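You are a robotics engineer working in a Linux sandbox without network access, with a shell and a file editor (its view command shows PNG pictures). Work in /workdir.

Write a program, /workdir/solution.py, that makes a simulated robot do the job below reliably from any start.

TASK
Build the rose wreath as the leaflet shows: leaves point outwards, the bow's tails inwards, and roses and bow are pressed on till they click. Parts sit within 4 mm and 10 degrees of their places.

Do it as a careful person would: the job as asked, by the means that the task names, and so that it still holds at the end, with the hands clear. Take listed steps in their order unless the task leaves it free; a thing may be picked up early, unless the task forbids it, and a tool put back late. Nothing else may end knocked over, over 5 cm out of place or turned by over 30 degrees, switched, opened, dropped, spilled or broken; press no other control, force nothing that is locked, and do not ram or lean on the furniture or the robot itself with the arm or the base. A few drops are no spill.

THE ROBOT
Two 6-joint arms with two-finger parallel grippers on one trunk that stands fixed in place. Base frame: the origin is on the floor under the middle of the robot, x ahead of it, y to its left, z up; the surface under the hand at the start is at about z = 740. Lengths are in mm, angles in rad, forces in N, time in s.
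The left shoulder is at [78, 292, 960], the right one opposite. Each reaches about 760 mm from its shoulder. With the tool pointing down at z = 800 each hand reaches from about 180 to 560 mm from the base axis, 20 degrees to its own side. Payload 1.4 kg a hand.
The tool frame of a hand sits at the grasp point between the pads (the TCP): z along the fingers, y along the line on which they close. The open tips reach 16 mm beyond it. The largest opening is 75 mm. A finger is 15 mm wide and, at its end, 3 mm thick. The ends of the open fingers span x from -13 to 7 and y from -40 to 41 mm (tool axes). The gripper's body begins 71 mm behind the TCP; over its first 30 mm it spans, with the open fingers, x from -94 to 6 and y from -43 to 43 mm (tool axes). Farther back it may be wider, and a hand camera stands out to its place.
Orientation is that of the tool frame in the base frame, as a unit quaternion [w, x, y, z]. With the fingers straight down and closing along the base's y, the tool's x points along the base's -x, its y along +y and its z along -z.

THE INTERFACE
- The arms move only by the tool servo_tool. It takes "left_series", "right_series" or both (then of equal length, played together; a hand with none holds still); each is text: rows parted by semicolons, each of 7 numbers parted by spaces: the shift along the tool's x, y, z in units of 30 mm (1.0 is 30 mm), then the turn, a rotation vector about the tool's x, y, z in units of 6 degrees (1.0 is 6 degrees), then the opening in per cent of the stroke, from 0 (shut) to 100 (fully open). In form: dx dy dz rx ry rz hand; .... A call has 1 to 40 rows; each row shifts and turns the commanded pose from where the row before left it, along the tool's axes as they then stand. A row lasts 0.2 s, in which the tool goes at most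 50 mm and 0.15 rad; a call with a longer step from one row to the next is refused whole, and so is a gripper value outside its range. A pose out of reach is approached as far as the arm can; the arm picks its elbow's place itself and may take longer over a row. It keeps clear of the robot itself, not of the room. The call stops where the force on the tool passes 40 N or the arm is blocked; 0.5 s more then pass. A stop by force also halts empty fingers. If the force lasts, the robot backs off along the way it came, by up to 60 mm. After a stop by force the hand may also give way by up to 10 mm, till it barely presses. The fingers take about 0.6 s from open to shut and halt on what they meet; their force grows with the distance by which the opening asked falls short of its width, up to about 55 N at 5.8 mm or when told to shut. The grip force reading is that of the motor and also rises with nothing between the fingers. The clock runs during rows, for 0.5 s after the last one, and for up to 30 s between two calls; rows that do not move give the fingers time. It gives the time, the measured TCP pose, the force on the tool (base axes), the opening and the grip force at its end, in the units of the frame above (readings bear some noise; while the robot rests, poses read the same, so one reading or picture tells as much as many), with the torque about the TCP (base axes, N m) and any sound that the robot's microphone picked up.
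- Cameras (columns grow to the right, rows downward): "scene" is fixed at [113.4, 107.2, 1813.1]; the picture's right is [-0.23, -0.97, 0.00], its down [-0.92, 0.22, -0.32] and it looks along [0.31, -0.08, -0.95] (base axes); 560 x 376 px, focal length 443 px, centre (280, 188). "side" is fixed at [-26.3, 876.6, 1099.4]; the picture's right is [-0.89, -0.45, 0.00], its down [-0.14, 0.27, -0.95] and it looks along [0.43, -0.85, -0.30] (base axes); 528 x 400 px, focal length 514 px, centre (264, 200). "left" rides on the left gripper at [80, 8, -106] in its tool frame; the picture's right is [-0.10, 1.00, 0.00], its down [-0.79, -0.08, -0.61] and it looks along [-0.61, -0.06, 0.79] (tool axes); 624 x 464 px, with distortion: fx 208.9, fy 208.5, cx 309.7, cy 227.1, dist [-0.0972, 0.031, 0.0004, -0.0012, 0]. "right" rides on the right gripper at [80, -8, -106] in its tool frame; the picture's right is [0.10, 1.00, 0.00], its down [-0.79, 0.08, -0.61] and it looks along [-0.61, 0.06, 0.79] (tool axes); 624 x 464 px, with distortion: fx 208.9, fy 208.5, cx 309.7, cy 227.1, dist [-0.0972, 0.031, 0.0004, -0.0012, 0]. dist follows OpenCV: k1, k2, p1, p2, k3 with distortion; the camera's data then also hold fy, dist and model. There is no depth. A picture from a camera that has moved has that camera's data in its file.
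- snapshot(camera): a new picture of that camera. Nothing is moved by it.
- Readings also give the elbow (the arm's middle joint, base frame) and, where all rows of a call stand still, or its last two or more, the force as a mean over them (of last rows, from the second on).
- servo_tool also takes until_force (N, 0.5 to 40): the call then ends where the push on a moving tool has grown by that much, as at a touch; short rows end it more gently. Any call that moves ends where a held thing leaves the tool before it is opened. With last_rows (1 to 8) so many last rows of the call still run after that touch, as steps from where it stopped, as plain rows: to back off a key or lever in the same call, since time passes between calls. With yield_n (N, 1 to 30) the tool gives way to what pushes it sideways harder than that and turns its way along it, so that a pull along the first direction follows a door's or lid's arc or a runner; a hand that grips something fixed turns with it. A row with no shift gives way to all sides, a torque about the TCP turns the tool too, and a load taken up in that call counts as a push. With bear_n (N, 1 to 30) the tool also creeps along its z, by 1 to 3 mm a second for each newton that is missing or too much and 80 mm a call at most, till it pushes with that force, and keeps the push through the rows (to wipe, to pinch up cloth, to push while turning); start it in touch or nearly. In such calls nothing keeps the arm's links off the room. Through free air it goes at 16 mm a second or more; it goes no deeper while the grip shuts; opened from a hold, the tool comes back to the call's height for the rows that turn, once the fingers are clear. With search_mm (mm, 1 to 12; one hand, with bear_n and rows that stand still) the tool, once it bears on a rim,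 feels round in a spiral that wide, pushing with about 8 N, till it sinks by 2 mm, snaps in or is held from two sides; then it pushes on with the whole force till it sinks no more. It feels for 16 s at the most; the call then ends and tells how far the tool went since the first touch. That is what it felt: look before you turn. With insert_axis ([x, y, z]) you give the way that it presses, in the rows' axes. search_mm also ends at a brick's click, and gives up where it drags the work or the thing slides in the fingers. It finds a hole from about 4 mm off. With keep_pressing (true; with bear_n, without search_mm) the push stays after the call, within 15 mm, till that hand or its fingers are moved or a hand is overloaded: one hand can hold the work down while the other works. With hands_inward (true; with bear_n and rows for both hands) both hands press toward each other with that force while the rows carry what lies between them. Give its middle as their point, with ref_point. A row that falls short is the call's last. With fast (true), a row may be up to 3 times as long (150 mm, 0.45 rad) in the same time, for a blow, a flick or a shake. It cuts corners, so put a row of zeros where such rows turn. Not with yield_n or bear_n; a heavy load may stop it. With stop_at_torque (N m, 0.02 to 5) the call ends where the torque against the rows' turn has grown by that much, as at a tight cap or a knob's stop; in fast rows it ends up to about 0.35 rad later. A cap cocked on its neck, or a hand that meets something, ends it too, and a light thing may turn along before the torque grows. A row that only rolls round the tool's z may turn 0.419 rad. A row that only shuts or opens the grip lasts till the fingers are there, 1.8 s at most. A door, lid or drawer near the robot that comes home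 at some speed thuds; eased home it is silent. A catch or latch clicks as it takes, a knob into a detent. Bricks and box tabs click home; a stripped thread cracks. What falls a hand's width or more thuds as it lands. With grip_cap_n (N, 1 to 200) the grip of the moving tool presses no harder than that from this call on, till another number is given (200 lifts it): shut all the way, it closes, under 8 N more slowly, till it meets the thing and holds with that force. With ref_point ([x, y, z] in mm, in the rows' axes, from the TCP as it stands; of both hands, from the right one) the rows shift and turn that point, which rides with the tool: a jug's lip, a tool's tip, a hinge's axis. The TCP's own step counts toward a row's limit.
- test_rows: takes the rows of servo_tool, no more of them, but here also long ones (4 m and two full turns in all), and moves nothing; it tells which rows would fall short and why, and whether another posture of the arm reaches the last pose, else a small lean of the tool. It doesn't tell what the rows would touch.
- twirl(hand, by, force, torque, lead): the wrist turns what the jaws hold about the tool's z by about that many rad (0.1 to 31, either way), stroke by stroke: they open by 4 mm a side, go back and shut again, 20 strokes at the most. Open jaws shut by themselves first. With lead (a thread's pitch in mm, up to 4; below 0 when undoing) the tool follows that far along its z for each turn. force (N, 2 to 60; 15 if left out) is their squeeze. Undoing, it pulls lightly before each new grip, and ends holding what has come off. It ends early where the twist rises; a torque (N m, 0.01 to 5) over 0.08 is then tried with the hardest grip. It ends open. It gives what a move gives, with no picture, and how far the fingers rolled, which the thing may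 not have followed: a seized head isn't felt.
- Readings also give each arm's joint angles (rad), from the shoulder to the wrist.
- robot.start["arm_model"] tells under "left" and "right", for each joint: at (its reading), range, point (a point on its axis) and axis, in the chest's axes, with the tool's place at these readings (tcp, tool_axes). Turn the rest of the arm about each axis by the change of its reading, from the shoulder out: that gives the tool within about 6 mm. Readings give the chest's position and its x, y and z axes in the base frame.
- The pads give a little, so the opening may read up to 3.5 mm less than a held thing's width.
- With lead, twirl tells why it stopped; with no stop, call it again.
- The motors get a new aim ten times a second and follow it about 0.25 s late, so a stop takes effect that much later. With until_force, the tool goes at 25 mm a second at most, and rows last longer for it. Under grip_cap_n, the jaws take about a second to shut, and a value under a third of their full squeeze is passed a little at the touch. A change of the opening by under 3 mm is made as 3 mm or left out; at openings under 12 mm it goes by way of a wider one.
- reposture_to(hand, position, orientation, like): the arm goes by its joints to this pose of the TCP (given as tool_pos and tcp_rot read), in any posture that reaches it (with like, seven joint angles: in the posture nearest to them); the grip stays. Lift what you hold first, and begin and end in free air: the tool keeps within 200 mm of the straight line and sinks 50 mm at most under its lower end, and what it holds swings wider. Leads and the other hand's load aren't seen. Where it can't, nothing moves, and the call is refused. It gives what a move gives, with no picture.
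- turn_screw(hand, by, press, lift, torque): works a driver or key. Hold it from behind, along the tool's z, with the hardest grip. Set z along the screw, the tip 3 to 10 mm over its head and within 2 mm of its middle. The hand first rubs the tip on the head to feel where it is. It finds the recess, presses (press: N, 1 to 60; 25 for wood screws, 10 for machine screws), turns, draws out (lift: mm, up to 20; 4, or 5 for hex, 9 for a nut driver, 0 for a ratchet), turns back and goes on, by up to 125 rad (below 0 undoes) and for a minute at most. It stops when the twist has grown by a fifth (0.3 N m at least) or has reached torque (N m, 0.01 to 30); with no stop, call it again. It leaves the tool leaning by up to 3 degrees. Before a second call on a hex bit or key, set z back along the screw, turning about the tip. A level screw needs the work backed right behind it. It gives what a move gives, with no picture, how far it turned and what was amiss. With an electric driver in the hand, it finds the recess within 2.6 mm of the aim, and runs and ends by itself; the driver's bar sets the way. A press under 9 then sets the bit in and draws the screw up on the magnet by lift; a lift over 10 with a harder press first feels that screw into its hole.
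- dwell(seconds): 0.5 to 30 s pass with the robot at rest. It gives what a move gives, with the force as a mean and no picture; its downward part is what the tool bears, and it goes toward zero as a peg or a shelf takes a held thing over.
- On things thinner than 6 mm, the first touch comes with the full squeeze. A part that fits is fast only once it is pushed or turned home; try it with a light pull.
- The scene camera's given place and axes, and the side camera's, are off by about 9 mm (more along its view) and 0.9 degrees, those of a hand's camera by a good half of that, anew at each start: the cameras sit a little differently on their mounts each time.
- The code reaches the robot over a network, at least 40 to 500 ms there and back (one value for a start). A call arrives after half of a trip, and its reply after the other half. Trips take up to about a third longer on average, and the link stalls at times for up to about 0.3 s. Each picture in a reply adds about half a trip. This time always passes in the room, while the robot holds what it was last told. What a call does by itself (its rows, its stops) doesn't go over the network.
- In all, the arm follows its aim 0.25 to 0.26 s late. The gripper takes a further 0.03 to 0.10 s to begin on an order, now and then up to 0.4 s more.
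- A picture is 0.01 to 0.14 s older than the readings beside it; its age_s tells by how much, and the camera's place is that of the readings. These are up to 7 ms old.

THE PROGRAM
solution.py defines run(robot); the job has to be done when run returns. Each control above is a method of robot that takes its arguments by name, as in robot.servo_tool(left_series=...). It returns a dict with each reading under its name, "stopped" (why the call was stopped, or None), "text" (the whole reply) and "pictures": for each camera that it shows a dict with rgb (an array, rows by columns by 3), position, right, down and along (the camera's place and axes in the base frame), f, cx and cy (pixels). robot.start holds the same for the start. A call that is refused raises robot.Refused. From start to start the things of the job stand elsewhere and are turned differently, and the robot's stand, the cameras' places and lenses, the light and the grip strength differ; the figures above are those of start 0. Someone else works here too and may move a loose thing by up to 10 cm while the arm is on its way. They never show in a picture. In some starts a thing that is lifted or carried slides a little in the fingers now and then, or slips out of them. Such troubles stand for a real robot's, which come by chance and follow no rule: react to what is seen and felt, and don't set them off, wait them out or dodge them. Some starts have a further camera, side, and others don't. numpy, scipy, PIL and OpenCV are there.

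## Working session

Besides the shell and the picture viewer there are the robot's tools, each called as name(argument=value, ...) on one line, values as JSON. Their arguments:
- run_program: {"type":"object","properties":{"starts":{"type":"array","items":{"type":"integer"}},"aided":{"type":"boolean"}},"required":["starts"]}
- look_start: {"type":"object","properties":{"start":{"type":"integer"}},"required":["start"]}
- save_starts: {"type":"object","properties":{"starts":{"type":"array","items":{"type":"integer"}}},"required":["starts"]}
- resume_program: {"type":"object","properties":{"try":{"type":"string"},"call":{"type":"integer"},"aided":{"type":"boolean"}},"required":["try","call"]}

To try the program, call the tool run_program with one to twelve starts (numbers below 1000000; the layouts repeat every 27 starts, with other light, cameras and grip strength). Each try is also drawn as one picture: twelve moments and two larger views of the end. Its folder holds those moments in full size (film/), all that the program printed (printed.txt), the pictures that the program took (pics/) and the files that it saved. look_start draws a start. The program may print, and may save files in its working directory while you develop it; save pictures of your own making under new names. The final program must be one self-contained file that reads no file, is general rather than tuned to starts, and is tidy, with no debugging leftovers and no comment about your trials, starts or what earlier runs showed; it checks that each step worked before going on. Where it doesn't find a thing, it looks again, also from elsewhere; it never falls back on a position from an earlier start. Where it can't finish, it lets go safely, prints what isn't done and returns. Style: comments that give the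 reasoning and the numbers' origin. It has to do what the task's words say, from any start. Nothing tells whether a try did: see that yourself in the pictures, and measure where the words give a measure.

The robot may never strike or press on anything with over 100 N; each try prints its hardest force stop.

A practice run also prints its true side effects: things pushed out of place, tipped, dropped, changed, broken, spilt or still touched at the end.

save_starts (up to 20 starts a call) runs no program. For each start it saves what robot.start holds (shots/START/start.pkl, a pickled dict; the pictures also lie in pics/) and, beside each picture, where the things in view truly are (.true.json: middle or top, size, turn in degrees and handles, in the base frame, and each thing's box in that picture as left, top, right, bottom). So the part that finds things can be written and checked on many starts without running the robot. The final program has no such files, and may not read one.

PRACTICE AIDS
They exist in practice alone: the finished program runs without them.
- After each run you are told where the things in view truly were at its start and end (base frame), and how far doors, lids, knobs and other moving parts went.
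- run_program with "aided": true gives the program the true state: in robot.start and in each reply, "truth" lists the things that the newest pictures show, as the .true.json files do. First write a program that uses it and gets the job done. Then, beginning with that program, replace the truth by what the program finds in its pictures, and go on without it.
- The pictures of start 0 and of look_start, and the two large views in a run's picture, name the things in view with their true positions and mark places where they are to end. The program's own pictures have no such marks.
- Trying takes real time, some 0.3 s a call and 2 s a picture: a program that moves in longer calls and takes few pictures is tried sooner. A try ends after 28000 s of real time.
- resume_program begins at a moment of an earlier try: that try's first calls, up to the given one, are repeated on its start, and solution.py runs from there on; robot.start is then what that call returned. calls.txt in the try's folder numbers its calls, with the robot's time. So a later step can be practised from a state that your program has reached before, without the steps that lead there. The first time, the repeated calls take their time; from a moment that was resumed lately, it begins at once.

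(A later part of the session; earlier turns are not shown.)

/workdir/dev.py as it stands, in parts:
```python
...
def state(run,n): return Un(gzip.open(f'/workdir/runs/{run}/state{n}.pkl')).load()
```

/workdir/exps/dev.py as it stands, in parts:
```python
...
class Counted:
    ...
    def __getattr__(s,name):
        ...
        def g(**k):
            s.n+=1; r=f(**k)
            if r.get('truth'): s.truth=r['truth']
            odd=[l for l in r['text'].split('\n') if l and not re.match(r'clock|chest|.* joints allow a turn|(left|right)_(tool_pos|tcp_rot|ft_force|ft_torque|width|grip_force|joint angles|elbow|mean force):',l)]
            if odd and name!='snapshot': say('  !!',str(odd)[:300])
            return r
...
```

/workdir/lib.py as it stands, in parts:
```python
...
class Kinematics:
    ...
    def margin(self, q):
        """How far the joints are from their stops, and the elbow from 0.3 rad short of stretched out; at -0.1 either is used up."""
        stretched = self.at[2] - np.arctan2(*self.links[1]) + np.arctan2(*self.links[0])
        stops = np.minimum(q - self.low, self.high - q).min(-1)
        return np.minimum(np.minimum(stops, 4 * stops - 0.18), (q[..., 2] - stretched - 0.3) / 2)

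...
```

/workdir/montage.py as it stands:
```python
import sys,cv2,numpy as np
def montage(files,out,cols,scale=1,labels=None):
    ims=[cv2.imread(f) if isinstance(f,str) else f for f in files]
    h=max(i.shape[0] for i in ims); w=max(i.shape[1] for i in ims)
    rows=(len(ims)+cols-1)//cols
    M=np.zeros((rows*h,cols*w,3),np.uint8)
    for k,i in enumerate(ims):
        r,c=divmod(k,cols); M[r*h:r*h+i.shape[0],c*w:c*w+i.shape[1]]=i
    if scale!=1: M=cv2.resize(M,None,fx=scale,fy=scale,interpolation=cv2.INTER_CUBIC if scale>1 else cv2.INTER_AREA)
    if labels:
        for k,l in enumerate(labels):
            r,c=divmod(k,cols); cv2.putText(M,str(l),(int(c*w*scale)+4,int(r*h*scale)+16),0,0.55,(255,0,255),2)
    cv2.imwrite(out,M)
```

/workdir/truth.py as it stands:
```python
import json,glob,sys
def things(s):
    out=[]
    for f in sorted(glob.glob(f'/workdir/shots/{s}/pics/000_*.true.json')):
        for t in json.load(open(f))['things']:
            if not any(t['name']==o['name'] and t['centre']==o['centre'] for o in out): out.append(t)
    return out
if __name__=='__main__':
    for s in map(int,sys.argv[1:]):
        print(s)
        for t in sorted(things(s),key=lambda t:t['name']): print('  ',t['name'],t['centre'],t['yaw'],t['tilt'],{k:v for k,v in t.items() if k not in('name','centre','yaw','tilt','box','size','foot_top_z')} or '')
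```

```bash
cd /workdir && grep -E "FETCH|plan |push|SETBACK|before|BRING|width" runs/051_start2/log.txt | sed -E 's/  +/ /g' | cut -c1-150 | tail -42; cat seen.py | head -50
```

```text
 683 before [-0.1 0.5 -0.3] [71.] [222.] 0.15
 683 SETBACK the leaf has been moved
 683 FETCH leaf [535.3 -78.9 749.3] tilt 62
 688 plan 9.1 right grip 3 cost 2.0 lean 41 room 0.60 at [535.6 -78.7 749.1]
 691 before [ 0. -0.2 -0.1] [77.] [221.] 0.21
 691 SETBACK the leaf has been moved
 691 FETCH leaf [535.6 -78.7 749.1] tilt 62
 696 plan 9.3 right grip 3 cost 2.2 lean 41 room 0.60 at [535.6 -78.4 749. ]
 699 before [ 0.1 -0.5 -0.1] [74.] [222.] 0.21
 699 SETBACK the leaf has been moved
 699 FETCH leaf [535.6 -78.4 749. ] tilt 62
 704 plan 9.3 right grip 3 cost 2.2 lean 41 room 0.61 at [535.4 -78.5 749. ]
 707 before [ 0.2 -0.7 0.1] [76.] [221.] 0.21
 707 SETBACK the leaf has been moved
 707 FETCH leaf [535.4 -78.5 749. ] tilt 62
 712 plan 9.3 right grip 3 cost 2.2 lean 41 room 0.61 at [535.5 -78.5 749. ]
 715 before [ 0.2 -0.9 -0.1] [77.] [229.] 0.20
 715 SETBACK the leaf has been moved
 715 FETCH leaf [535.5 -78.5 749. ] tilt 62
 720 plan 9.1 right grip 3 cost 2.0 lean 41 room 0.60 at [535.5 -78.1 749.3]
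 723 before [ 0.1 -1.2 -0.2] [78.] [228.] 0.20
 723 SETBACK the leaf has been moved
 723 FETCH leaf [535.5 -78.1 749.3] tilt 62
 728 plan 9.1 right grip 3 cost 2.0 lean 41 room 0.60 at [535.4 -78.4 749. ]
 731 before [ 0.1 -0.4 -0.1] [78.] [227.] 0.22
 731 SETBACK the leaf has been moved
 731 FETCH leaf [535.4 -78.4 749. ] tilt 62
 736 plan 9.1 right grip 3 cost 2.0 lean 41 room 0.60 at [535.5 -78.3 749.1]
 739 before [ 0.1 -0.7 -0.3] [76.] [224.] 0.18
 739 SETBACK the leaf has been moved
 739 FETCH leaf [535.5 -78.3 749.1] tilt 62
 744 plan 9.3 right grip 3 cost 2.2 lean 41 room 0.61 at [535.5 -78.4 749. ]
 747 before [ 0.3 -0.9 0.1] [78.] [225.] 0.20
 747 SETBACK the leaf has been moved
 747 FETCH leaf [535.5 -78.4 749. ] tilt 62
 752 plan 9.3 right grip 3 cost 2.2 lean 41 room 0.61 at [535.4 -78.3 748.8]
 755 before [ 0.3 -0.5 0.2] [76.] [226.] 0.18
 755 SETBACK the leaf has been moved
 755 FETCH leaf [535.4 -78.3 748.8] tilt 62
 760 plan 9.3 right grip 3 cost 2.2 lean 41 room 0.61 at [535.4 -78.2 748.8]
 763 before [ 0.3 -0.6 0. ] [75.] [225.] 0.19
 763 SETBACK the leaf has been moved
import sys,os
from dev import *
def marks(run):
    out=[]
    with open(f'/workdir/runs/{run}/marks.pkl','rb') as f:
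        while True:
            try: out.append(pickle.load(f))
            except EOFError: return out
def picture(run,call,cam=None):
    snaps=[int(l.split()[0]) for l in open(f'/workdir/runs/{run}/calls.txt') if 'snapshot' in l]
    files=sorted(glob.glob(f'/workdir/runs/{run}/pics/*.png'),key=lambda f:int(os.path.basename(f).split('_')[0]))
    base=files[snaps.index(call)-len(snaps)][:-4]; assert cam is None or base.endswith(cam),base
    p=json.load(open(base+'.json')); p['rgb']=cv2.imread(base+'.png')[...,::-1].copy(); return p
def overlay(v,items,X,size,W=310):
    im,f=zoom(v.picture,X,size,W,v.T,True); im=gamma(im,.7)
    for sh,T in items:
        c=sh.outline(v,T)[0]
        if len(c):
            for u in f(apply(T,sh.marks[c])): cv2.circle(im,tuple((u*16).astype(int)),9,(255,0,255),-1,cv2.LINE_AA,4)
    return im
if __name__=='__main__':
    # seen.py run size(0=auto) calls(a-b,c,...) [cols] [focus x,y,z]: zoomed overlays of marked pictures
    run=sys.argv[1]; size=float(sys.argv[2]); cols=int(sys.argv[4]) if len(sys.argv)>4 else 4; ims=[]
    spans=[[int(x) for x in s.split('-')] for s in sys.argv[3].split(',')]
    for l in {(l['call'],l['tag'][:4]):l for l in marks(run)}.values():
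        if len(sys.argv)>6 and not l['tag'].startswith(sys.argv[6]): continue
        if not l['items'] or not any(s[0]<=l['call']<=s[-1] for s in spans): continue
        v=View(picture(run,l['call'],l['cam']),l['T']); k,T=l['items'][0]
        im=overlay(v,[(SHAPES[k],T) for k,T in l['items']],apply(T,eval(sys.argv[5]) if len(sys.argv)>5 and sys.argv[5]!='-' else SHAPES[k].middle),size or (190 if k in('plain','looped') else 90),1400//cols); cv2.putText(im,'%d %s %s'%(l['call'],l['cam'][0],l['tag']),(4,16),0,.5,(0,255,255),1); ims.append(im)
    montage(ims[:24],'/workdir/tmp/seen.png',cols)
```

```bash
cd /workdir && export OMP_NUM_THREADS=1 && python3 seen.py 051_start2 80 684-699 4 && cp tmp/seen.png tmp/s1.png; for s in 7 4; do echo == $s; grep -E "FETCH|plan |push|SETBACK|before|BRING|width" runs/051_start$s/log.txt | sed -E 's/  +/ /g' | cut -c1-120 | awk '/FETCH leaf/{f=1} f' | grep -v FETCH | head -75; done
```

```text
== 7
 759 plan 6.7 right grip 0 cost 0.2 lean 18 room 0.17 at [ 324.6 -332.1 741.8]
 763 before [ 0.6 -0.6 0.5] [187.] [199.] 0.80
 768 width 36.2 37.2 [ 0.6 -0.3 0.2] [-0.4 0. -0.6]
 770 BRING 10.9 seat None [ 560.5 -163.6 774.7] lean 20 room 0.26
 782 plan 6.4 right grip 0 cost 0.2 lean 18 room 0.25 at [ 567.2 -152.5 756. ]
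 785 before [0.1 0.3 1.3] [178.] [191.] 0.81
 789 width 36.2 37.2 [-2.1 -2.1 1.1] [ 0.6 0. -0.6]
 791 BRING 10.9 seat None [ 560.8 -162.4 775.5] lean 20 room 0.27
 806 plan 6.4 right grip 0 cost 0.2 lean 18 room 0.26 at [ 565.1 -151.9 756.2]
 809 before [ 0.6 -0.6 0.7] [176.] [195.] 0.81
 817 width 36.2 37.2 [-0.3 -0.1 -0.1] [0.5 0. 0. ]
 819 BRING 10.9 seat None [ 560.2 -163.2 775.2] lean 20 room 0.27
 831 plan 11.2 right grip 0 cost 0.2 lean 18 room 0.26 at [ 565.1 -149.8 755.9]
 834 before [ 0.4 -0.2 1.2] [173.] [191.] 0.81
 842 width 36.2 37.2 [-0.4 -0.5 0.5] [ 0.4 0. -0.7]
 844 BRING 10.8 seat None [ 518.2 -164.5 774.9] lean 20 room 0.37
 857 plan 11.8 right grip 0 cost 0.1 lean 28 room 0.55 at [ 541.1 -220. 757.9]
 860 before [0.1 0.4 0.6] [159.] [184.] 0.94
 863 width 36.2 37.2 [-0.1 0.4 -0.5] [-0.3 -0. 0.5]
 868 BRING 11.5 seat None [ 554.6 -247.1 774.4] lean 3 room 0.25
 886 plan 2.5 right grip 0 cost 0.2 lean 56 room 0.19 at [ 554.3 -234.4 754.6]
 889 before [ 0.5 -0.5 1.1] [110.] [158.] 0.61
 899 width 36.2 37.2 [-0.7 -0.4 -0.1] [ 0.4 0. -0.2]
 901 BRING 0.1 seat (2, -1) [401.4 37.5 781.3] lean 23 room 0.48
 932 push 5.4 instead of inf right [ 650.6 -210.3 745.2] [14.6 20.3 0. ] [ 0.5 0.1 -0.9]
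 935 before [ 1. -0.7 0.5] [130.] [203.] 0.85
 953 push 9.5 instead of inf right [ 655.4 -212.5 744.9] [10.8 22.6 0. ] [ 0.5 0.1 -0.9]
 956 before [0.3 1.4 1.2] [141.] [232.] 0.70
 976 push 4.3 instead of inf right [ 651.2 -211.3 746.3] [18. 17.4 0. ] [ 0.6 0.1 -0.8]
 979 before [ 0.5 -0.2 0.1] [105.] [207.] 0.55
 995 SETBACK no grasp for the leaf
 999 plan 15.9 right grip 0 cost 2.2 lean 42 room 0.15 at [ 643.2 -110.5 741.5]
1002 before [ 0.3 -0.1 0.1] [76.] [197.] 0.07
1011 width 36.0 37.2 [-1.4 0.3 -0.2] [-0.1 0. -0.4]
1013 BRING 12.9 seat None [ 554.8 -239.1 773. ] lean 43 room 0.43
1026 plan 11.8 right grip 0 cost 0.2 lean 2 room 0.24 at [ 558.8 -235.8 754. ]
1028 before [-0.6 -0.6 1.7] [184.] [202.] 0.81
1035 width 36.2 37.2 [-0.6 -1. 0.3] [ 0.6 0. -0.3]
1037 BRING 11.6 seat None [ 558.6 -243.7 775. ] lean 4 room 0.23
1053 plan 11.6 right grip 0 cost 0.1 lean 3 room 0.21 at [ 556.5 -235.5 756.4]
1055 before [ 0.9 -0.6 0.5] [190.] [202.] 0.80
1067 width 36.2 37.2 [ 0.6 -1.3 -3.3] [-0.3 -0. -0.7]
1069 BRING 12.4 seat None [ 554.3 -246.6 772.3] lean 6 room 0.21
1082 plan 11.6 right grip 0 cost 0.1 lean 3 room 0.25 at [ 554.8 -235.4 756.4]
1084 before [0.4 1. 0.2] [181.] [207.] 0.92
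1089 width 36.5 37.2 [-1.2 0.2 1. ] [ 1.1 -0. -0.5]
1091 BRING 12.4 seat None [ 554.6 -247.5 772.7] lean 4 room 0.25
1105 push 4.4 instead of inf right [ 655.8 -213.9 745.9] [19.6 51.4 0. ] [ 0.6 0.1 -0.8]
1109 before [ 0.6 -0.1 -0. ] [83.] [164.] 0.55
1140 SETBACK no grasp for the leaf
1144 plan 13.5 right grip 0 cost 0.6 lean 41 room 0.26 at [ 555.9 -236.2 754.1]
1147 before [ 0.2 -0.3 2. ] [129.] [169.] 0.80
1153 width 36.2 37.2 [-0.4 -0.5 -0.3] [0.5 0. 0.7]
1155 BRING 11.6 seat None [ 671.2 -137.2 761. ] lean 41 room 0.17
1169 plan 10.8 left grip 0 cost 0.2 lean 4 room 0.24 at [376.9 -48.8 740.9]
1172 before [0.1 1.5 0.4] [159.] [180.] 0.88
1186 width 36.5 37.2 [-1. -0.4 -1.3] [-0.2 -0. -0.8]
1188 BRING 5.2 seat None [518.2 313.5 776.4] lean 3 room 0.38
1201 plan 1.0 left grip 0 cost 0.6 lean 25 room 0.35 at [516.8 303.7 754.3]
1204 before [ 1.1 -0.3 1.8] [154.] [176.] 0.81
1214 width 36.2 37.2 [-0. -0.3 1.3] [ 0. 0. -1.4]
1216 BRING 0.2 seat (1, -1) [484.5 172.8 782.5] lean 7 room 0.29
1251 push 3.9 instead of inf right [ 660.9 -214.2 746.8] [-1.8 55. 0. ] [ 0.5 0.5 -0.7]
1254 before [0.8 0.1 0.2] [115.] [224.] 0.67
1280 SETBACK no grasp for the leaf
1284 plan 6.6 right grip 0 cost 0.2 lean 40 room 0.10 at [ 688.9 -122. 742.4]
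1287 before [-1. 0.7 0.4] [110.] [122.] 0.80
1294 width 36.2 37.2 [-0. 0.3 -0.6] [ 1.2 -0. 0.3]
1296 BRING 5.4 seat None [360.4 -76.7 759.7] lean 42 room 0.58
1308 plan 0.8 left grip 0 cost 0.1 lean 3 room 0.32 at [376.7 -66.9 742. ]
1312 before [ 1.1 0.2 -0.6] [179.] [199.] 0.90
1316 width 36.5 37.2 [-0.4 -0.6 1.5] [ 0.6 -0. -0.3]
1318 BRING 0.8 seat (0, -1) [587.5 142.1 777.9] lean 30 room 0.10
1390 push 4.5 instead of inf right [ 640. -184. 744.9] [16.7 25. 0. ] [ 0.5 0.1 -0.9]
1393 before [0.4 0.3 0.4] [122.] [204.] 0.61
== 4
 109 plan 11.4 left grip 0 cost 0.2 lean 13 room 0.27 at [483.7 46.7 740.2]
 112 before [-0.6 -1.9 0.5] [143.] [184.] 0.62
 128 width 36.2 37.2 [ 0.4 0.7 -0.6] [-0.6 -0. 0.3]
 130 BRING 5.5 seat None [449.4 275.5 775.8] lean 12 room 0.62
 141 plan 4.5 left grip 2 cost 2.3 lean 38 room 0.09 at [661.1 12.8 749.3]
 144 before [1.5 1.5 0.9] [317.] [411.] 0.68
 154 width 33.6 34.6 [ 0.4 -0.3 0.1] [-1.2 0. -0.1]
 156 BRING 1.2 seat (0, 0) [549.7 66.5 758.8] lean 37 room 0.37
 176 push 5.3 instead of inf left [633.1 340.9 758.1] [64.7 -6.1 0. ] [ 0.5 0.1 -0.9]
 179 before [ 0.2 -0. 0.2] [1.] [273.] 0.09
 179 SETBACK the plain arc has been moved
 190 plan 4.8 left grip 4 cost 1.2 lean 53 room 0.12 at [691.7 406.3 752.4]
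 193 before [-0.3 -1.7 0.7] [252.] [274.] 0.86
 206 width 33.6 34.6 [-0.4 1. 1.8] [-0.5 0. -0.7]
 208 BRING 1.6 seat (1, 0) [430.8 104.5 755.5] lean 53 room 0.69
 268 plan 1.8 left grip 0 cost 0.6 lean 23 room 0.12 at [555.9 293.3 765.1]
 271 before [1.4 1.2 1.2] [421.] [472.] 0.87
 281 width 33.2 34.6 [-0.2 -1.1 -0.7] [0.2 0. 0.7]
 283 BRING 0.1 seat (3, 0) [473.6 -39.8 761.5] lean 22 room 0.25
 355 plan 1.1 left grip 0 cost 0.2 lean 0 room 0.47 at [487.7 284.8 765.3]
 357 before [ 0.6 -0.4 0.7] [453.] [499.] 0.92
 366 width 33.6 34.6 [-0.7 0.7 0.6] [ 0.7 -0. -1.3]
 368 BRING 0.0 seat (2, 0) [400.5 44.1 759.6] lean 0 room 0.42
 563 plan 0.8 right grip 0 cost 0.2 lean 33 room 0.46 at [ 513.7 -491.4 741.9]
 566 before [0.2 0.5 0.2] [157.] [175.] 0.78
 578 width 36.2 37.2 [-0.9 -0.7 0.5] [ 1.3 0. -0.2]
 580 BRING 0.2 seat (3, 1) [476.9 -69.7 780. ] lean 1 room 0.20
 655 plan 11.5 right grip 0 cost 0.1 lean 28 room 0.46 at [ 571. -308.6 759.1]
 657 before [-0.1 -1.3 -0.5] [152.] [180.] 0.94
 667 width 36.4 37.2 [0.8 0.3 1.4] [-0.5 -0. -1.3]
 672 BRING 12.0 seat None [ 535.2 -148.7 757.7] lean 4 room 0.25
 689 plan 1.2 right grip 0 cost 0.6 lean 41 room 0.27 at [ 537.1 -153.8 741.1]
 692 before [0.3 0.6 0. ] [121.] [143.] 0.74
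 709 width 36.2 37.2 [0.4 0.1 0.9] [-0.5 0. -1.1]
 711 BRING 0.1 seat (2, -1) [367. 44. 781.9] lean 8 room 0.34
 751 push 17.6 instead of 19.8 right [ 747.8 -160. 745.4] [-48.8 35. 0. ] [ 0.6 0.6 -0.6]
 751 plan 19.8 right grip 3 cost 5.8 lean 57 room 0.29 at [ 733.7 -125.8 741.1]
 754 before [-0.8 -1. -0.4] [71.] [167.] 0.24
 763 width 2.2 3.0 [ 0.7 3.8 -0.1] [-0.1 -0. 0. ]
 768 SETBACK the leaf was not gripped well
 773 push 18.1 instead of 21.2 right [ 749.8 -169.9 745.4] [-1.7 65. 0. ] [ 0.6 0.5 -0.6]
 773 plan 21.2 right grip 3 cost 5.8 lean 59 room 0.28 at [ 739.2 -131.9 740.9]
 776 before [ 1. -0.2 0.3] [96.] [150.] 0.52
 790 width 0.0 3.0 [ 0.5 -1.2 1.5] [0.4 0. 0.2]
 795 SETBACK the leaf was not gripped well
 801 plan 0.8 left grip 0 cost 0.2 lean 3 room 0.43 at [442.2 277.5 754.6]
 803 before [-0.4 -0.5 0.4] [170.] [203.] 0.96
 809 width 36.4 37.2 [0.6 0.1 0.5] [-0.5 -0. -0.3]
 811 BRING 0.6 seat (0, -1) [575. 91.7 778.6] lean 30 room 0.18
 844 plan 15.6 right grip 0 cost 2.6 lean 9 room 0.11 at [ 596.3 -121.5 739.4]
 847 before [0. 0.2 0. ] [164.] [186.] 0.91
 857 width 35.4 37.2 [-0.4 1. 2.4] [ 0.1 0. -1.4]
 859 BRING 11.7 seat None [ 570.5 -156.1 765.6] lean 10 room 0.26
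 876 plan 12.0 right grip 0 cost 0.2 lean 18 room 0.09 at [ 577.1 -138.5 741.3]
 879 before [-0.8 1.6 -0.5] [181.] [202.] 0.93
 896 width 36.4 37.2 [ 1.4 2.2 -1.9] [ 0.3 0. -2.8]
 898 BRING 11.7 seat None [ 575.4 -155.2 759. ] lean 19 room 0.14
 916 plan 11.5 right grip 0 cost 0.2 lean 25 room 0.14 at [ 573. -142.4 741.1]
 919 before [ 0.4 -0.2 0.5] [161.] [177.] 0.77
 932 width 36.2 37.2 [-0.7 0.7 -0.8] [ 0.4 -0. 0.6]
 934 BRING 10.7 seat None [ 568.5 -155.4 762. ] lean 28 room 0.32
 947 plan 11.1 right grip 0 cost 0.2 lean 26 room 0.27 at [ 578.4 -143.8 742.1]
 950 before [0.1 0.4 0.5] [161.] [181.] 0.77
 959 width 36.0 37.2 [-1.8 0.3 0.2] [ 1.2 -0. 0.2]
 961 BRING 10.7 seat None [ 569.2 -154.5 762.3] lean 28 room 0.32
 974 plan 11.1 right grip 0 cost 0.2 lean 26 room 0.27 at [ 578.2 -142.7 741.6]
 977 before [0.1 0.4 0.7] [157.] [176.] 0.76
 983 width 36.2 37.2 [-1.3 0.3 -0.3] [ 1. -0. -0.]
 985 BRING 10.7 seat None [ 568.8 -155. 761.1] lean 28 room 0.32
 998 plan 11.1 right grip 0 cost 0.2 lean 25 room 0.29 at [ 575.9 -140.5 741.3]
1001 before [0. 0.7 0.9] [156.] [174.] 0.76
1014 width 36.2 37.2 [ 0.5 1.5 -1. ] [ 0.7 -0. -0.1]
1016 BRING 10.7 seat None [ 569. -154.6 761.5] lean 28 room 0.31
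1029 plan 11.1 right grip 0 cost 0.2 lean 26 room 0.29 at [ 575.9 -140.6 741.2]
1032 before [0.3 1. 1.4] [155.] [176.] 0.77
```

View /workdir/tmp/s1.png

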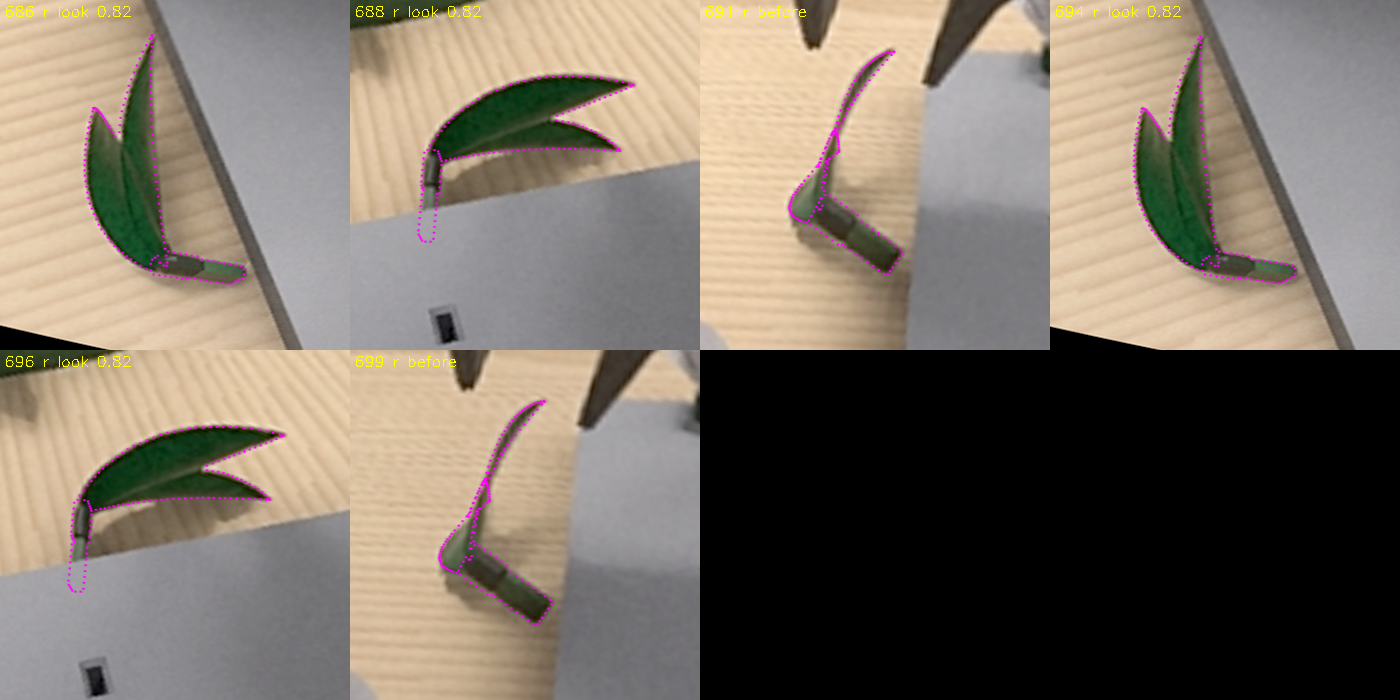

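```bash
cd /workdir && grep -nE "FETCH|SETBACK" runs/051_start3/log.txt | sed -E 's/  +/ /g' | cut -d: -f2- | cut -c1-70 | awk '{printf "%s | ", $0} END {print ""}' | cut -c1-2600; echo; awk '$1>=1690 && $1<=1900' runs/051_start3/log.txt | grep -vE "find|cpu|settle" | sed -E 's/  +/ /g' | cut -c1-190 | tail -60
```

```text
 39 FETCH bow [311.4 81.5 754. ] tilt 0 |  76 FETCH white [359.3 -52.7 755.4] tilt 2 |  97 FETCH leaf [396. 54. 741.6] tilt 33 |  123 FETCH looped [519.2 -28.6 750.5] tilt 0 |  151 FETCH plain [553.3 244.2 764.6] tilt 0 |  193 FETCH plain [399.6 256.3 765.9] tilt 0 |  279 FETCH plain [475.7 221.9 765.5] tilt 0 |  415 FETCH leaf [ 398.8 -520.8 743.2] tilt 36 |  470 SETBACK the leaf does not sit in its place |  470 FETCH leaf [364.9 122.8 762.6] tilt 5 |  657 FETCH leaf [ 277.6 -468.7 741.7] tilt 35 |  721 FETCH leaf [ 466. -324.8 758.7] tilt 2 |  770 SETBACK the right arm fell short |  770 FETCH leaf [356.6 117.3 761.6] tilt 1 |  942 SETBACK the leaf does not go into its slot | 1112 SETBACK the leaf does not go into its slot | 1120 FETCH leaf [ 588.7 -192.1 741.3] tilt 33 | 1203 FETCH leaf [ 299.7 -157.1 743.7] tilt 34 | 1226 FETCH leaf [ 465.7 -275.4 757. ] tilt 34 | 1267 FETCH leaf [442.9 214.7 757.5] tilt 34 | 1394 FETCH orange [ 603.3 -384.1 755.6] tilt 3 | 1436 FETCH orange [ 242.6 -309.4 755.6] tilt 1 | 1477 FETCH orange [ 373.6 -341.9 769.2] tilt 1 | 1546 FETCH white [ 257.7 -229.4 755.1] tilt 2 | 1588 SETBACK stopped in row 4 (right hand): the arm was blocked; the c | 1760 SETBACK the white rose does not click on | 1779 FETCH white [ 382.4 -264.9 771.3] tilt 0 | 1822 FETCH white [256.8 -81.6 756.2] tilt 5 | 1867 FETCH white [ 470.4 -275.1 784.4] tilt 1 | 1924 SETBACK the white rose is not where it was | 1950 SETBACK no white rose is found | 1990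 SETBACK no white rose is found | 2022 SETBACK no white rose is found | 2047 SETBACK no white rose is found | 

1838 !! ['stops so far: 1']
1839 !! ['stops so far: 1']
1840 !! ['stops so far: 1']
1841 !! ['stops so far: 1']
1842 !! ['stops so far: 1']
1842 width 41.8 44 [-0.4 -0.4 0.2] [ 0.5 0. -0.1]
1843 !! ['stops so far: 1']
1844 held 0 [ 0.5 0.1 -0.3 -2.8 -1.7 0.1] [161.] [196.]
1844 BRING 0.0 seat (3, 0) [336.2 49.5 778.3] lean 12 room 0.27
1845 !! ['stops so far: 1']
1846 !! ['stops so far: 1']
1847 !! ['stops so far: 1']
1847 witness 1.9 0.0 320.0 [-0.2 -0.9 0.3] own [0.5 0.3 0.8]
1849 measure [-0.7 -0.2 -0.9 -0.2 0.3 0. ] [ 21. 117.] [ 33. 166.] ring 0.59 [-0.2 -0.1 -0.2] [-0.7 -1.3 -0.6] [ 1.1 -1.6 -0.1] [ 0.4 -2.8 -0.5]
1849 off anchor [-0.7 -0.2 -0.9 -0.2 0.3 0. ] 0.8 False
1850 !! ['stops so far: 1']
1852 measure [-0.1 -0.1 -0.2 -0.1 0. -0. ] [ 29. 106.] [ 65. 165.] ring 0.56 [ 0.2 -0.8 0.2] [ 0.1 -1.1 0.4] [ 0.4 -0.9 0.2] [ 0.4 -1.2 0.3]
1852 off anchor [-0.1 -0.1 -0.2 -0.1 0. -0. ] 0.3 False
1853 !! ['stops so far: 1']
1854 !! ['stops so far: 1']
1855 !! ['stops so far: 1']
1856 !! ['stops so far: 1']
1857 !! ['stops so far: 1']
1858 !! ['stops so far: 1']
1858 peg over [ 0.4 -0.7 10. ]
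1859 !! ['stops so far: 1']
1859 peg down [-0.8 -0.8 2.5] [1.1 0.3 3.2]
1860 !! ['stops so far: 1']
1860 press 8 [ 1.6 -0.2 5.6] [-0. -1. 3. -2. -3. -0.] None
1861 !! ['stops so far: 1']
1861 press 14 [ 1.3 -0.2 10.2] [-0. -0. 6. -6. -3. -0.] None
1862 !! ['heard: snap', 'stops so far: 1']
1862 press 20 [ 0.4 0.2 15. ] [-2. 3. 5. -5. -3. -4.] snap
1863 !! ['stops so far: 1']
1864 !! ['stops so far: 1']
1865 !! ['stops so far: 1']
1867 measure [ 0. 0.1 -1. -2.4 2.4 0.1] [ 53. 123.] [ 86. 178.] ring 0.56 [-0.3 0.2 -0.2] [ 0. 0.8 -0.3] [-0.8 0.3 -0.2] [-0.6 0.7 -0.3]
1867 holds white 3 [-0.1 0.3 0.6] [ 0.2 -5.2 164.6]
1867 FETCH white [ 470.4 -275.1 784.4] tilt 1
1868 !! ['stops so far: 1']
1869 !! ['stops so far: 1']
1870 !! ['stops so far: 1']
1872 !! ['stops so far: 1']
1874 !! ['stops so far: 1']
1876 !! ['stops so far: 1']
1878 !! ['stops so far: 1']
1880 !! ['stops so far: 1']
1882 !! ['stops so far: 1']
1884 !! ['stops so far: 1']
1886 !! ['stops so far: 1']
1887 !! ['stops so far: 1']
1889 !! ['stops so far: 1']
1890 !! ['stops so far: 1']
1891 !! ['stops so far: 1']
1893 !! ['stops so far: 1']
1894 !! ['stops so far: 1']
1895 !! ['stops so far: 1']
1897 !! ['stops so far: 1']
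1899 !! ['stops so far: 1']
1900 !! ['stops so far: 1']
```

```bash
cd /workdir && sed -i "s/r'clock|chest|/r'clock|chest|stops so far|/" exps/dev.py && cat > lg.sh <<'E'
# lg.sh RUN FROM TO [exclude] [width]
awk -v a=$2 -v b=$3 '$1>=a && $1<=b' /workdir/runs/$1/log.txt | grep -vE "find|cpu|settle|\['stops so far: .'\]|${4:-XXX}" | sed -E 's/  +/ /g' | cut -c1-${5:-170}
E
chmod +x lg.sh; ./lg.sh 051_start3 1560 1625; grep -E "^ *15(8[5-9]|90) " runs/051_start3/calls.txt | cut -c1-330
```

```text
1561 width 41.1 44 [ 0.6 -0.5 0.9] [-1.1 0. -0.6]
1563 held 0 [ 0.3 0. 0.4 -0.1 -2.3 -0. ] [104.] [125.]
1563 BRING 1.3 seat (2, 0) [452.5 67.3 781.7] lean 10 room 0.10
1566 witness 1.7 0.0 265.0 [0.1 0.9 0.3] own [ 0.3 -0.1 1. ]
1568 measure [-0. 0.1 0. 0.7 1. 0. ] [ 0. 70.] [14. 77.] ring 0.84 [ 1. 0.9 -0.9] [ 1.1 0.9 -0.9] [ 0.8 1.2 -1.1] [ 1.3 1. -1.1]
1568 off anchor [-0. 0.1 0. 0.7 1. 0. ] 0.3 False
1572 measure [-0.1 0.1 -0.3 -0. -0.1 0. ] [ 18. 110.] [ 91. 125.] ring 0.82 [0. 1. 0.7] [-0.2 0.9 0.7] [0. 0.9 0.8] [-0. 0.9 0.8]
1572 off anchor [-0.1 0.1 -0.3 -0. -0.1 0. ] 0.4 False
1582 peg over [ 2.7 3.4 17.8]
1583 peg down [-2.4 0.9 3.1] [-1.5 -1.6 5. ]
1584 press 8 [1.3 1.5 6.8] [-2. 5. -7. 5. -5. -1.] None
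1585 press 14 [ 2.5 3.9 13.9] [ 1. -3. 21. -18. -6. -1.] None
1586 press 20 [-0.1 -0. 18.3] [ 1. -3. 27. -20. -11. -2.] None
1587 press 26 [ 0.1 -0.2 23.5] [ 2. 4. 27. -16. -13. -1.] None
1588 !! ['heard: snap', 'stops so far: 1', 'stopped in row 4 (right hand): the arm was blocked; the commanded pose is now the measured one']
1588 SETBACK stopped in row 4 (right hand): the arm was blocked; the commanded pose is now the measured one
1588 BRING 1.3 seat (2, 0) [453.7 69.1 781.6] lean 11 room 0.07
1592 witness 4.2 0.0 320.0 [-0.3 0.8 0.5] own [ 0.3 -0. 0.9]
1594 measure [-0.4 0.1 -0.7 0.3 1.2 -0.1] [15. 85.] [60. 97.] ring 0.71 [-0.9 -1.5 0. ] [-0.9 -1.6 0.1] [-1. -1.5 0.1] [-1. -1.5 0.1]
1594 off anchor [-0.5 0.1 -1. 0.4 1.1 -0. ] 0.8 False
1607 measure [-0.1 0. -0.1 0.2 0.6 0. ] [ 15. 108.] [ 40. 125.] ring 0.73 [-0.6 0.4 -0.7] [-0.6 0.5 -0.8] [-0.5 0.3 -0.7] [-0.6 0.3 -0.7]
1607 off anchor [-0.1 0. -0.1 0.2 0.6 0. ] 0.3 False
1618 peg over [ 3.4 4.3 14.3]
1619 peg down [ 3.3 5.9 15.5] [0.6 1.1 7.5]
1585 2669.9 s servo_tool
1586 2671.6 s servo_tool
1587 2673.3 s servo_tool
1588 2674.8 s servo_tool
1589 2678.7 s servo_tool
1590 2680.1 s servo_tool
```

```bash
cd /workdir && awk '$1>=1572 && $1<=1620' runs/051_start3/log.txt | grep settle | sed -E 's/  +/ /g'; export OMP_NUM_THREADS=1; cat > t_.py <<'E'
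from check import *
import glob
b=state('051_start3',1588); a=b.bench.arms[1]; np.set_printoptions(precision=2)
print(a.q,a.kin.low,a.kin.high,a.kin.margin(a.q), a.errors[:6])
E
python3 t_.py; ls runs/051_start3 | head -5
```

```text
1578 settle [-3. -7. -6. 5. -2. 2.] [ 1. -23. 12. -5. 4. 6.] [ 3.9 4.8 -0.8]
1579 settle [-1. -2. 14. -2. -1. 3.] [ -1. -23. 9. 2. -6. 8.] [-0.8 -1.6 -1.7]
1580 settle [-0. -4. 21. -5. -1. 2.] [ -4. -28. 29. -12. -6. 6.] [ 4.3 5.8 -0.9]
1581 settle [-0. -4. -8. 5. -1. 1.] [ -4. -35. 15. -7. -6. 4.] [ 6.1 8.5 -1.3]
1601 settle [-0. 1. 13. 0. 2. -1.] [-1. 39. 2. 17. 7. 4.] [-5.8 -7. 3.9]
1602 settle [-0. 1. 13. 2. 0. 0.] [-1. 41. 15. 10. 5. 6.] [-1.9 -2.2 4.6]
1603 settle [-1. 0. 17. -1. -2. -1.] [-3. 16. 31. 5. 3. 4.] [-0.8 -1. 3.4]
1604 settle [-1. 0. 17. 0. -3. -1.] [-2. 16. 40. 6. 1. 4.] [2.7 3.8 4.8]
1614 settle [-1. 6. 3. 14. -6. 1.] [-11. 45. 28. 31. -24. 5.] [-1.5 0.2 7.1]
1615 settle [-1. 4. 7. 10. -3. 1.] [-11. 43. 31. 28. -21. 6.] [-2.7 -1.2 6.7]
1616 settle [-1. 6. 2. 15. -3. 2.] [-11. 46. 25. 34. -23. 6.] [-1.7 0.1 7.3]
1617 settle [-1. 6. 3. 14. -2. 2.] [-12. 45. 27. 32. -20. 7.] [-2.3 -0.5 6.9]
[ 0.92  1.22  0.72  1.12  1.71 -1.72] [-2.58 -1.54  0.03 -1.54  0.03 -2.06] [3.02 2.06 3.05 1.54 3.11 2.06] 0.09206814842262503 [-0.02  0.02  0.    0.04  0.04 -0.02]
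calls.txt
film
film.png
log.txt
marks.pkl
```

```bash
cd /workdir; ./lg.sh 051_start10 1000 1500 "measure|before|width|held|off anchor|press|peg|witness|leaf \[|leaf over|plan|BRING" 120 | tail -42
```

```text
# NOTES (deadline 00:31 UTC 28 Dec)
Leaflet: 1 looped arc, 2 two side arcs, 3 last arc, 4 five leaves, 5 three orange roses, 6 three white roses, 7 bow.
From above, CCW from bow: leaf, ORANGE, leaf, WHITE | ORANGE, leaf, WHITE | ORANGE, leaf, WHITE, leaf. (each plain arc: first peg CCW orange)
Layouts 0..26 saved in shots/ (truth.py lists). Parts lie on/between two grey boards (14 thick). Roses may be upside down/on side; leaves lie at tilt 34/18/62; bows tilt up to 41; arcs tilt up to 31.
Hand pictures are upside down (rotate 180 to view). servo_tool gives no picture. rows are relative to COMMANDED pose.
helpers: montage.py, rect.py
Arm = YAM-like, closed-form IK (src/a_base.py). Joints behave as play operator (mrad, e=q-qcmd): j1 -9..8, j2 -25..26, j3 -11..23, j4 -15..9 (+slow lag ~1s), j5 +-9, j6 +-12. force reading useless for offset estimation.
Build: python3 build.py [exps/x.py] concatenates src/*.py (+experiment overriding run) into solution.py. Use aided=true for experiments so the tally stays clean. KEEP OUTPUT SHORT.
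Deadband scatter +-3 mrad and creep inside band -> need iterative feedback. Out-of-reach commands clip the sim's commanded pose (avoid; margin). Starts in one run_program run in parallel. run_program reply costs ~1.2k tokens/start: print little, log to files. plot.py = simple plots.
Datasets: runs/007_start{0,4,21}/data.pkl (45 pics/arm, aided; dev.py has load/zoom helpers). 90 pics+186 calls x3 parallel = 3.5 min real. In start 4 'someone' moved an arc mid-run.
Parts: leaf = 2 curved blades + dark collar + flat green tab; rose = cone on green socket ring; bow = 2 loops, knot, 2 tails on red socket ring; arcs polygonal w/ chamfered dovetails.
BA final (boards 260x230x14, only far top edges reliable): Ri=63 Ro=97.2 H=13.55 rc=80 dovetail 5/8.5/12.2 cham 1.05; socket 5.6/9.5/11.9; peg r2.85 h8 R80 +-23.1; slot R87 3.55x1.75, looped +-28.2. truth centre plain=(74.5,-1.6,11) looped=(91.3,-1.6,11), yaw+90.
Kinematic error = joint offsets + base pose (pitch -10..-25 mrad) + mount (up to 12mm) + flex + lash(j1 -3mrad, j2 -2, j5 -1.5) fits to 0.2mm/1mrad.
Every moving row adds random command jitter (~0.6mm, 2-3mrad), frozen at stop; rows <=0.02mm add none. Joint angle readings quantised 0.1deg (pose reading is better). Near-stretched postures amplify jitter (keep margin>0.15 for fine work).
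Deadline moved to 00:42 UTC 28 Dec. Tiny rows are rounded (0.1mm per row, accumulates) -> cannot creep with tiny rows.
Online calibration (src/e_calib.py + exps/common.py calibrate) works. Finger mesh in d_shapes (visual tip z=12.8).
34 7
res 0.162 4672 tw=2.93(0.08) tt=1.21(0.31) tl=11.31(0.28) cw=3.43(0.08) ct=1.46(0.08) ch=8.50(0.01) x0=-1.07(0.23) y0=1.66(0.26) z0=7.49(0.39) phi=0.32(0.01) L=48.16(0.37) h1=27.25(5.77) h2=-16.24(5.87) h3=1.59(4.37) W=9.39(0.07) pw=0.85(0.01) qw=0.83(0.03) fold=0.14(0.17) fold2=-0.04(0.25) r0=-0.01(0.01) r1=0.04(0.06) bend=-1.00(0.14)
1132 !! ['heard: snap']
1137 holds orange 1 [0.4 0.1 0.9] [-2.3 0.3 14.9]
1143 holds leaf 0 [0.1 0.5 0.9] [0.1 2.5 0.2]
1143 holds leaf 0 [ 0.5 -0.3 0.2] [-1. 2.9 -0.6]
1147 holds plain 1 [-0.2 -1. -0.1] [-0.4 0.3 -0.2]
1147 holds leaf 1 [0.4 0.2 0.5] [-0.7 3.5 -0.2]
1147 holds orange 1 [ 0.3 -0. 1.2] [-3.6 2.7 14.8]
1151 holds plain 3 [-0. 0.6 -0.1] [0.1 0.1 0.8]
1151 holds leaf 3 [0.4 0.4 0.4] [1.7 3.1 0.5]
1151 holds orange 3 [0.3 0.1 0.4] [ 0.3 1.1 149.7]
1155 holds plain 2 [-0.1 -0.3 -0.3] [ 0.2 -0. -0.9]
1155 holds leaf 2 [ 0.3 -0.4 0.7] [-1.7 4.3 -1. ]
1155 holds orange 2 [0.2 0.1 0.8] [ -1.4 0.3 -30.6]
1155 FETCH white [ 568.7 -281.8 755.6] tilt 1
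1195 !! ['heard: snap']
1200 holds white 2 [0.4 0.3 1.1] [ 1.5 3.5 165. ]
1200 FETCH white [481.3 -69.1 755.4] tilt 1
1282 !! ['heard: snap']
1287 holds white 3 [ 0.5 -0.6 0.8] [ -1. -2.9 165. ]
1287 FETCH white [378.7 -77.3 755.2] tilt 2
1327 !! ['heard: snap']
1332 holds white 1 [ 0.2 -0.2 0.7] [ 2.6 1.4 29.2]
1337 holds leaf 0 [0.3 0.7 0.4] [0.5 3. 0.3]
1337 holds leaf 0 [ 0.3 -0. 1. ] [-0.6 1.9 0.2]
1341 holds plain 1 [-0.2 0.4 -0.7] [-0.2 1. 0.6]
1341 holds leaf 1 [ 0.8 -0.2 0.4] [-1.1 2.9 -0. ]
1341 holds orange 1 [ 0.2 -0.4 0.7] [-3. 0.6 14.7]
1341 holds white 1 [0. 0.1 0.6] [ 2. 1.9 30.1]
1345 holds plain 3 [-0.2 0.8 -0.4] [-0. 0.7 1.3]
1345 holds leaf 3 [ 0.3 -0.2 0.7] [0.8 3.1 0.1]
1345 holds orange 3 [0.5 0.1 0.5] [ -0.4 3.2 150.4]
1345 holds white 3 [-0. -0.7 0.9] [ -1.4 -3.9 165.4]
1349 holds plain 2 [-0.5 0.3 -0.6] [ 0.4 -0.5 -0.1]
1349 holds leaf 2 [ 0.1 -0.2 0.9] [-1.1 4.6 -0.9]
1349 holds orange 2 [0.1 0.2 0.7] [ -1.5 1.7 -30.4]
1349 holds white 2 [ 0.3 -0.1 1. ] [ 3.3 -3. 164.7]
1349 FETCH bow [537.1 215.6 753.7] tilt 0
1373 FETCH bow [376. 297. 768.9] tilt 0
1426 !! ['heard: snap']
1431 holds bow 0 [-0.8 4.5 -0.2] [ 0.8 -0.6 -2.6]
1452 holds leaf 2 [12.1 -0.5 2.2] [0.4 4.8 2.6]
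1463 drawn out (np.float64(0.9638467020423641), np.float64(0.7999531863715504))
```

```bash
cd /workdir && export OMP_NUM_THREADS=1; ./lg.sh 051_start10 1405 1440 "XXX" 190 | head -50; python3 seen.py 051_start10 300 1419-1452 4
```

```text
1405 peg over [-1.6 1. 8.8]
1406 peg down [ 0.7 -0.3 6.1] [-2. 1.5 3. ]
1417 measure [ 0. -0. -0.1 -0.1 -0.2 -0.1] [101. 280.] [129. 297.] ring 0.72 [0.4 0.6 0.1] [0.3 0.5 0.2] [0.3 0.3 0.1] [0.3 0.2 0.2]
1417 off anchor [ 0.1 -0. -0.1 0.1 -0.2 -0.1] 0.3 False
1421 peg over [-0.7 0.4 9.7]
1422 peg down [0.3 4.4 1.8] [ 6.1 -4. 5.3]
1423 press 8 [ 2.5 -2.6 7.1] [ 0. 2. -2. 2. -3. -1.] None
1424 press 14 [-4.8 1.5 10.9] [-0. 5. -2. 3. -7. -1.] None
1425 press 20 [-1.2 -0.7 16.8] [ 1. 7. -2. 3. -7. 1.] None
1426 !! ['heard: snap']
1426 press 26 [ 1.8 -2.5 22.6] [ 1. 11. 2. 1. -7. -1.] snap
1431 measure [-1.3 0.3 -0.9 1. -0.8 -3. ] [28. 15.] [121. 325.] ring 0.13 [-1.4 -1.9 0.5] [-1. -0.7 0.4] [-2.2 -1.2 0.5] [-2. -0.3 0.4]
1431 holds bow 0 [-0.8 4.5 -0.2] [ 0.8 -0.6 -2.6]
1436 measure [-1.8 -0.7 -1.1 -1.3 -1.5 0.2] [36. 25.] [173. 185.] ring 0.09 [-1.2 1.5 0.1] [-1.2 1.9 -0. ] [-1.5 1.9 0.1] [-1.6 2.1 0. ]
1436 measure [ 0.3 1.8 0.5 -0.7 0.9 -1.6] [ 3. 16.] [187. 259.] ring 0.09 [-1.3 1.5 0.1] [-1.3 1.9 -0. ] [-1.5 1.9 0. ] [-1.6 2.1 -0. ]
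1436 measure [-0.8 0.2 -0.8 1.5 -0.5 -2.4] [52. 65.] [493. 573.] ring 0.09 [-1.4 1.2 -0. ] [-1.4 1.4 -0.1] [-1.3 1.6 -0.1] [-1.6 1.7 -0.1]
1440 measure [-1.4 1.1 -0.7 1.4 3.7 -4.1] [ 44. 101.] [467. 497.] ring 0.13 [-0.9 -1.2 0.4] [-2.2 0.2 0.4] [-1.5 1.7 0.2]
1440 measure [ 0.5 0.2 1.1 0.3 0.4 -0.4] [ 3. 11.] [329. 152.] ring 0.09 [-0.6 -0.5 0.2] [-0.2 0.4 0.1] [-1.2 0.1 0.2] [-1. 1. 0.1]
1440 measure [-0.7 0.8 0.2 -1.2 -0. 0. ] [ 8. 16.] [188. 232.] ring 0.09 [-0.6 -1. 0.2] [-0.1 0.2 0.1] [-1.5 -0.1 0.2] [-1.1 1. 0.1]
1440 measure [ 0.5 -0.2 0.2 0. 0.1 -0.7] [41. 23.] [353. 361.] ring 0.09 [-1. -0.7 0.4] [-0.6 0.6 0.2] [-1.8 0.2 0.4] [-1.6 1.4 0.2]
```

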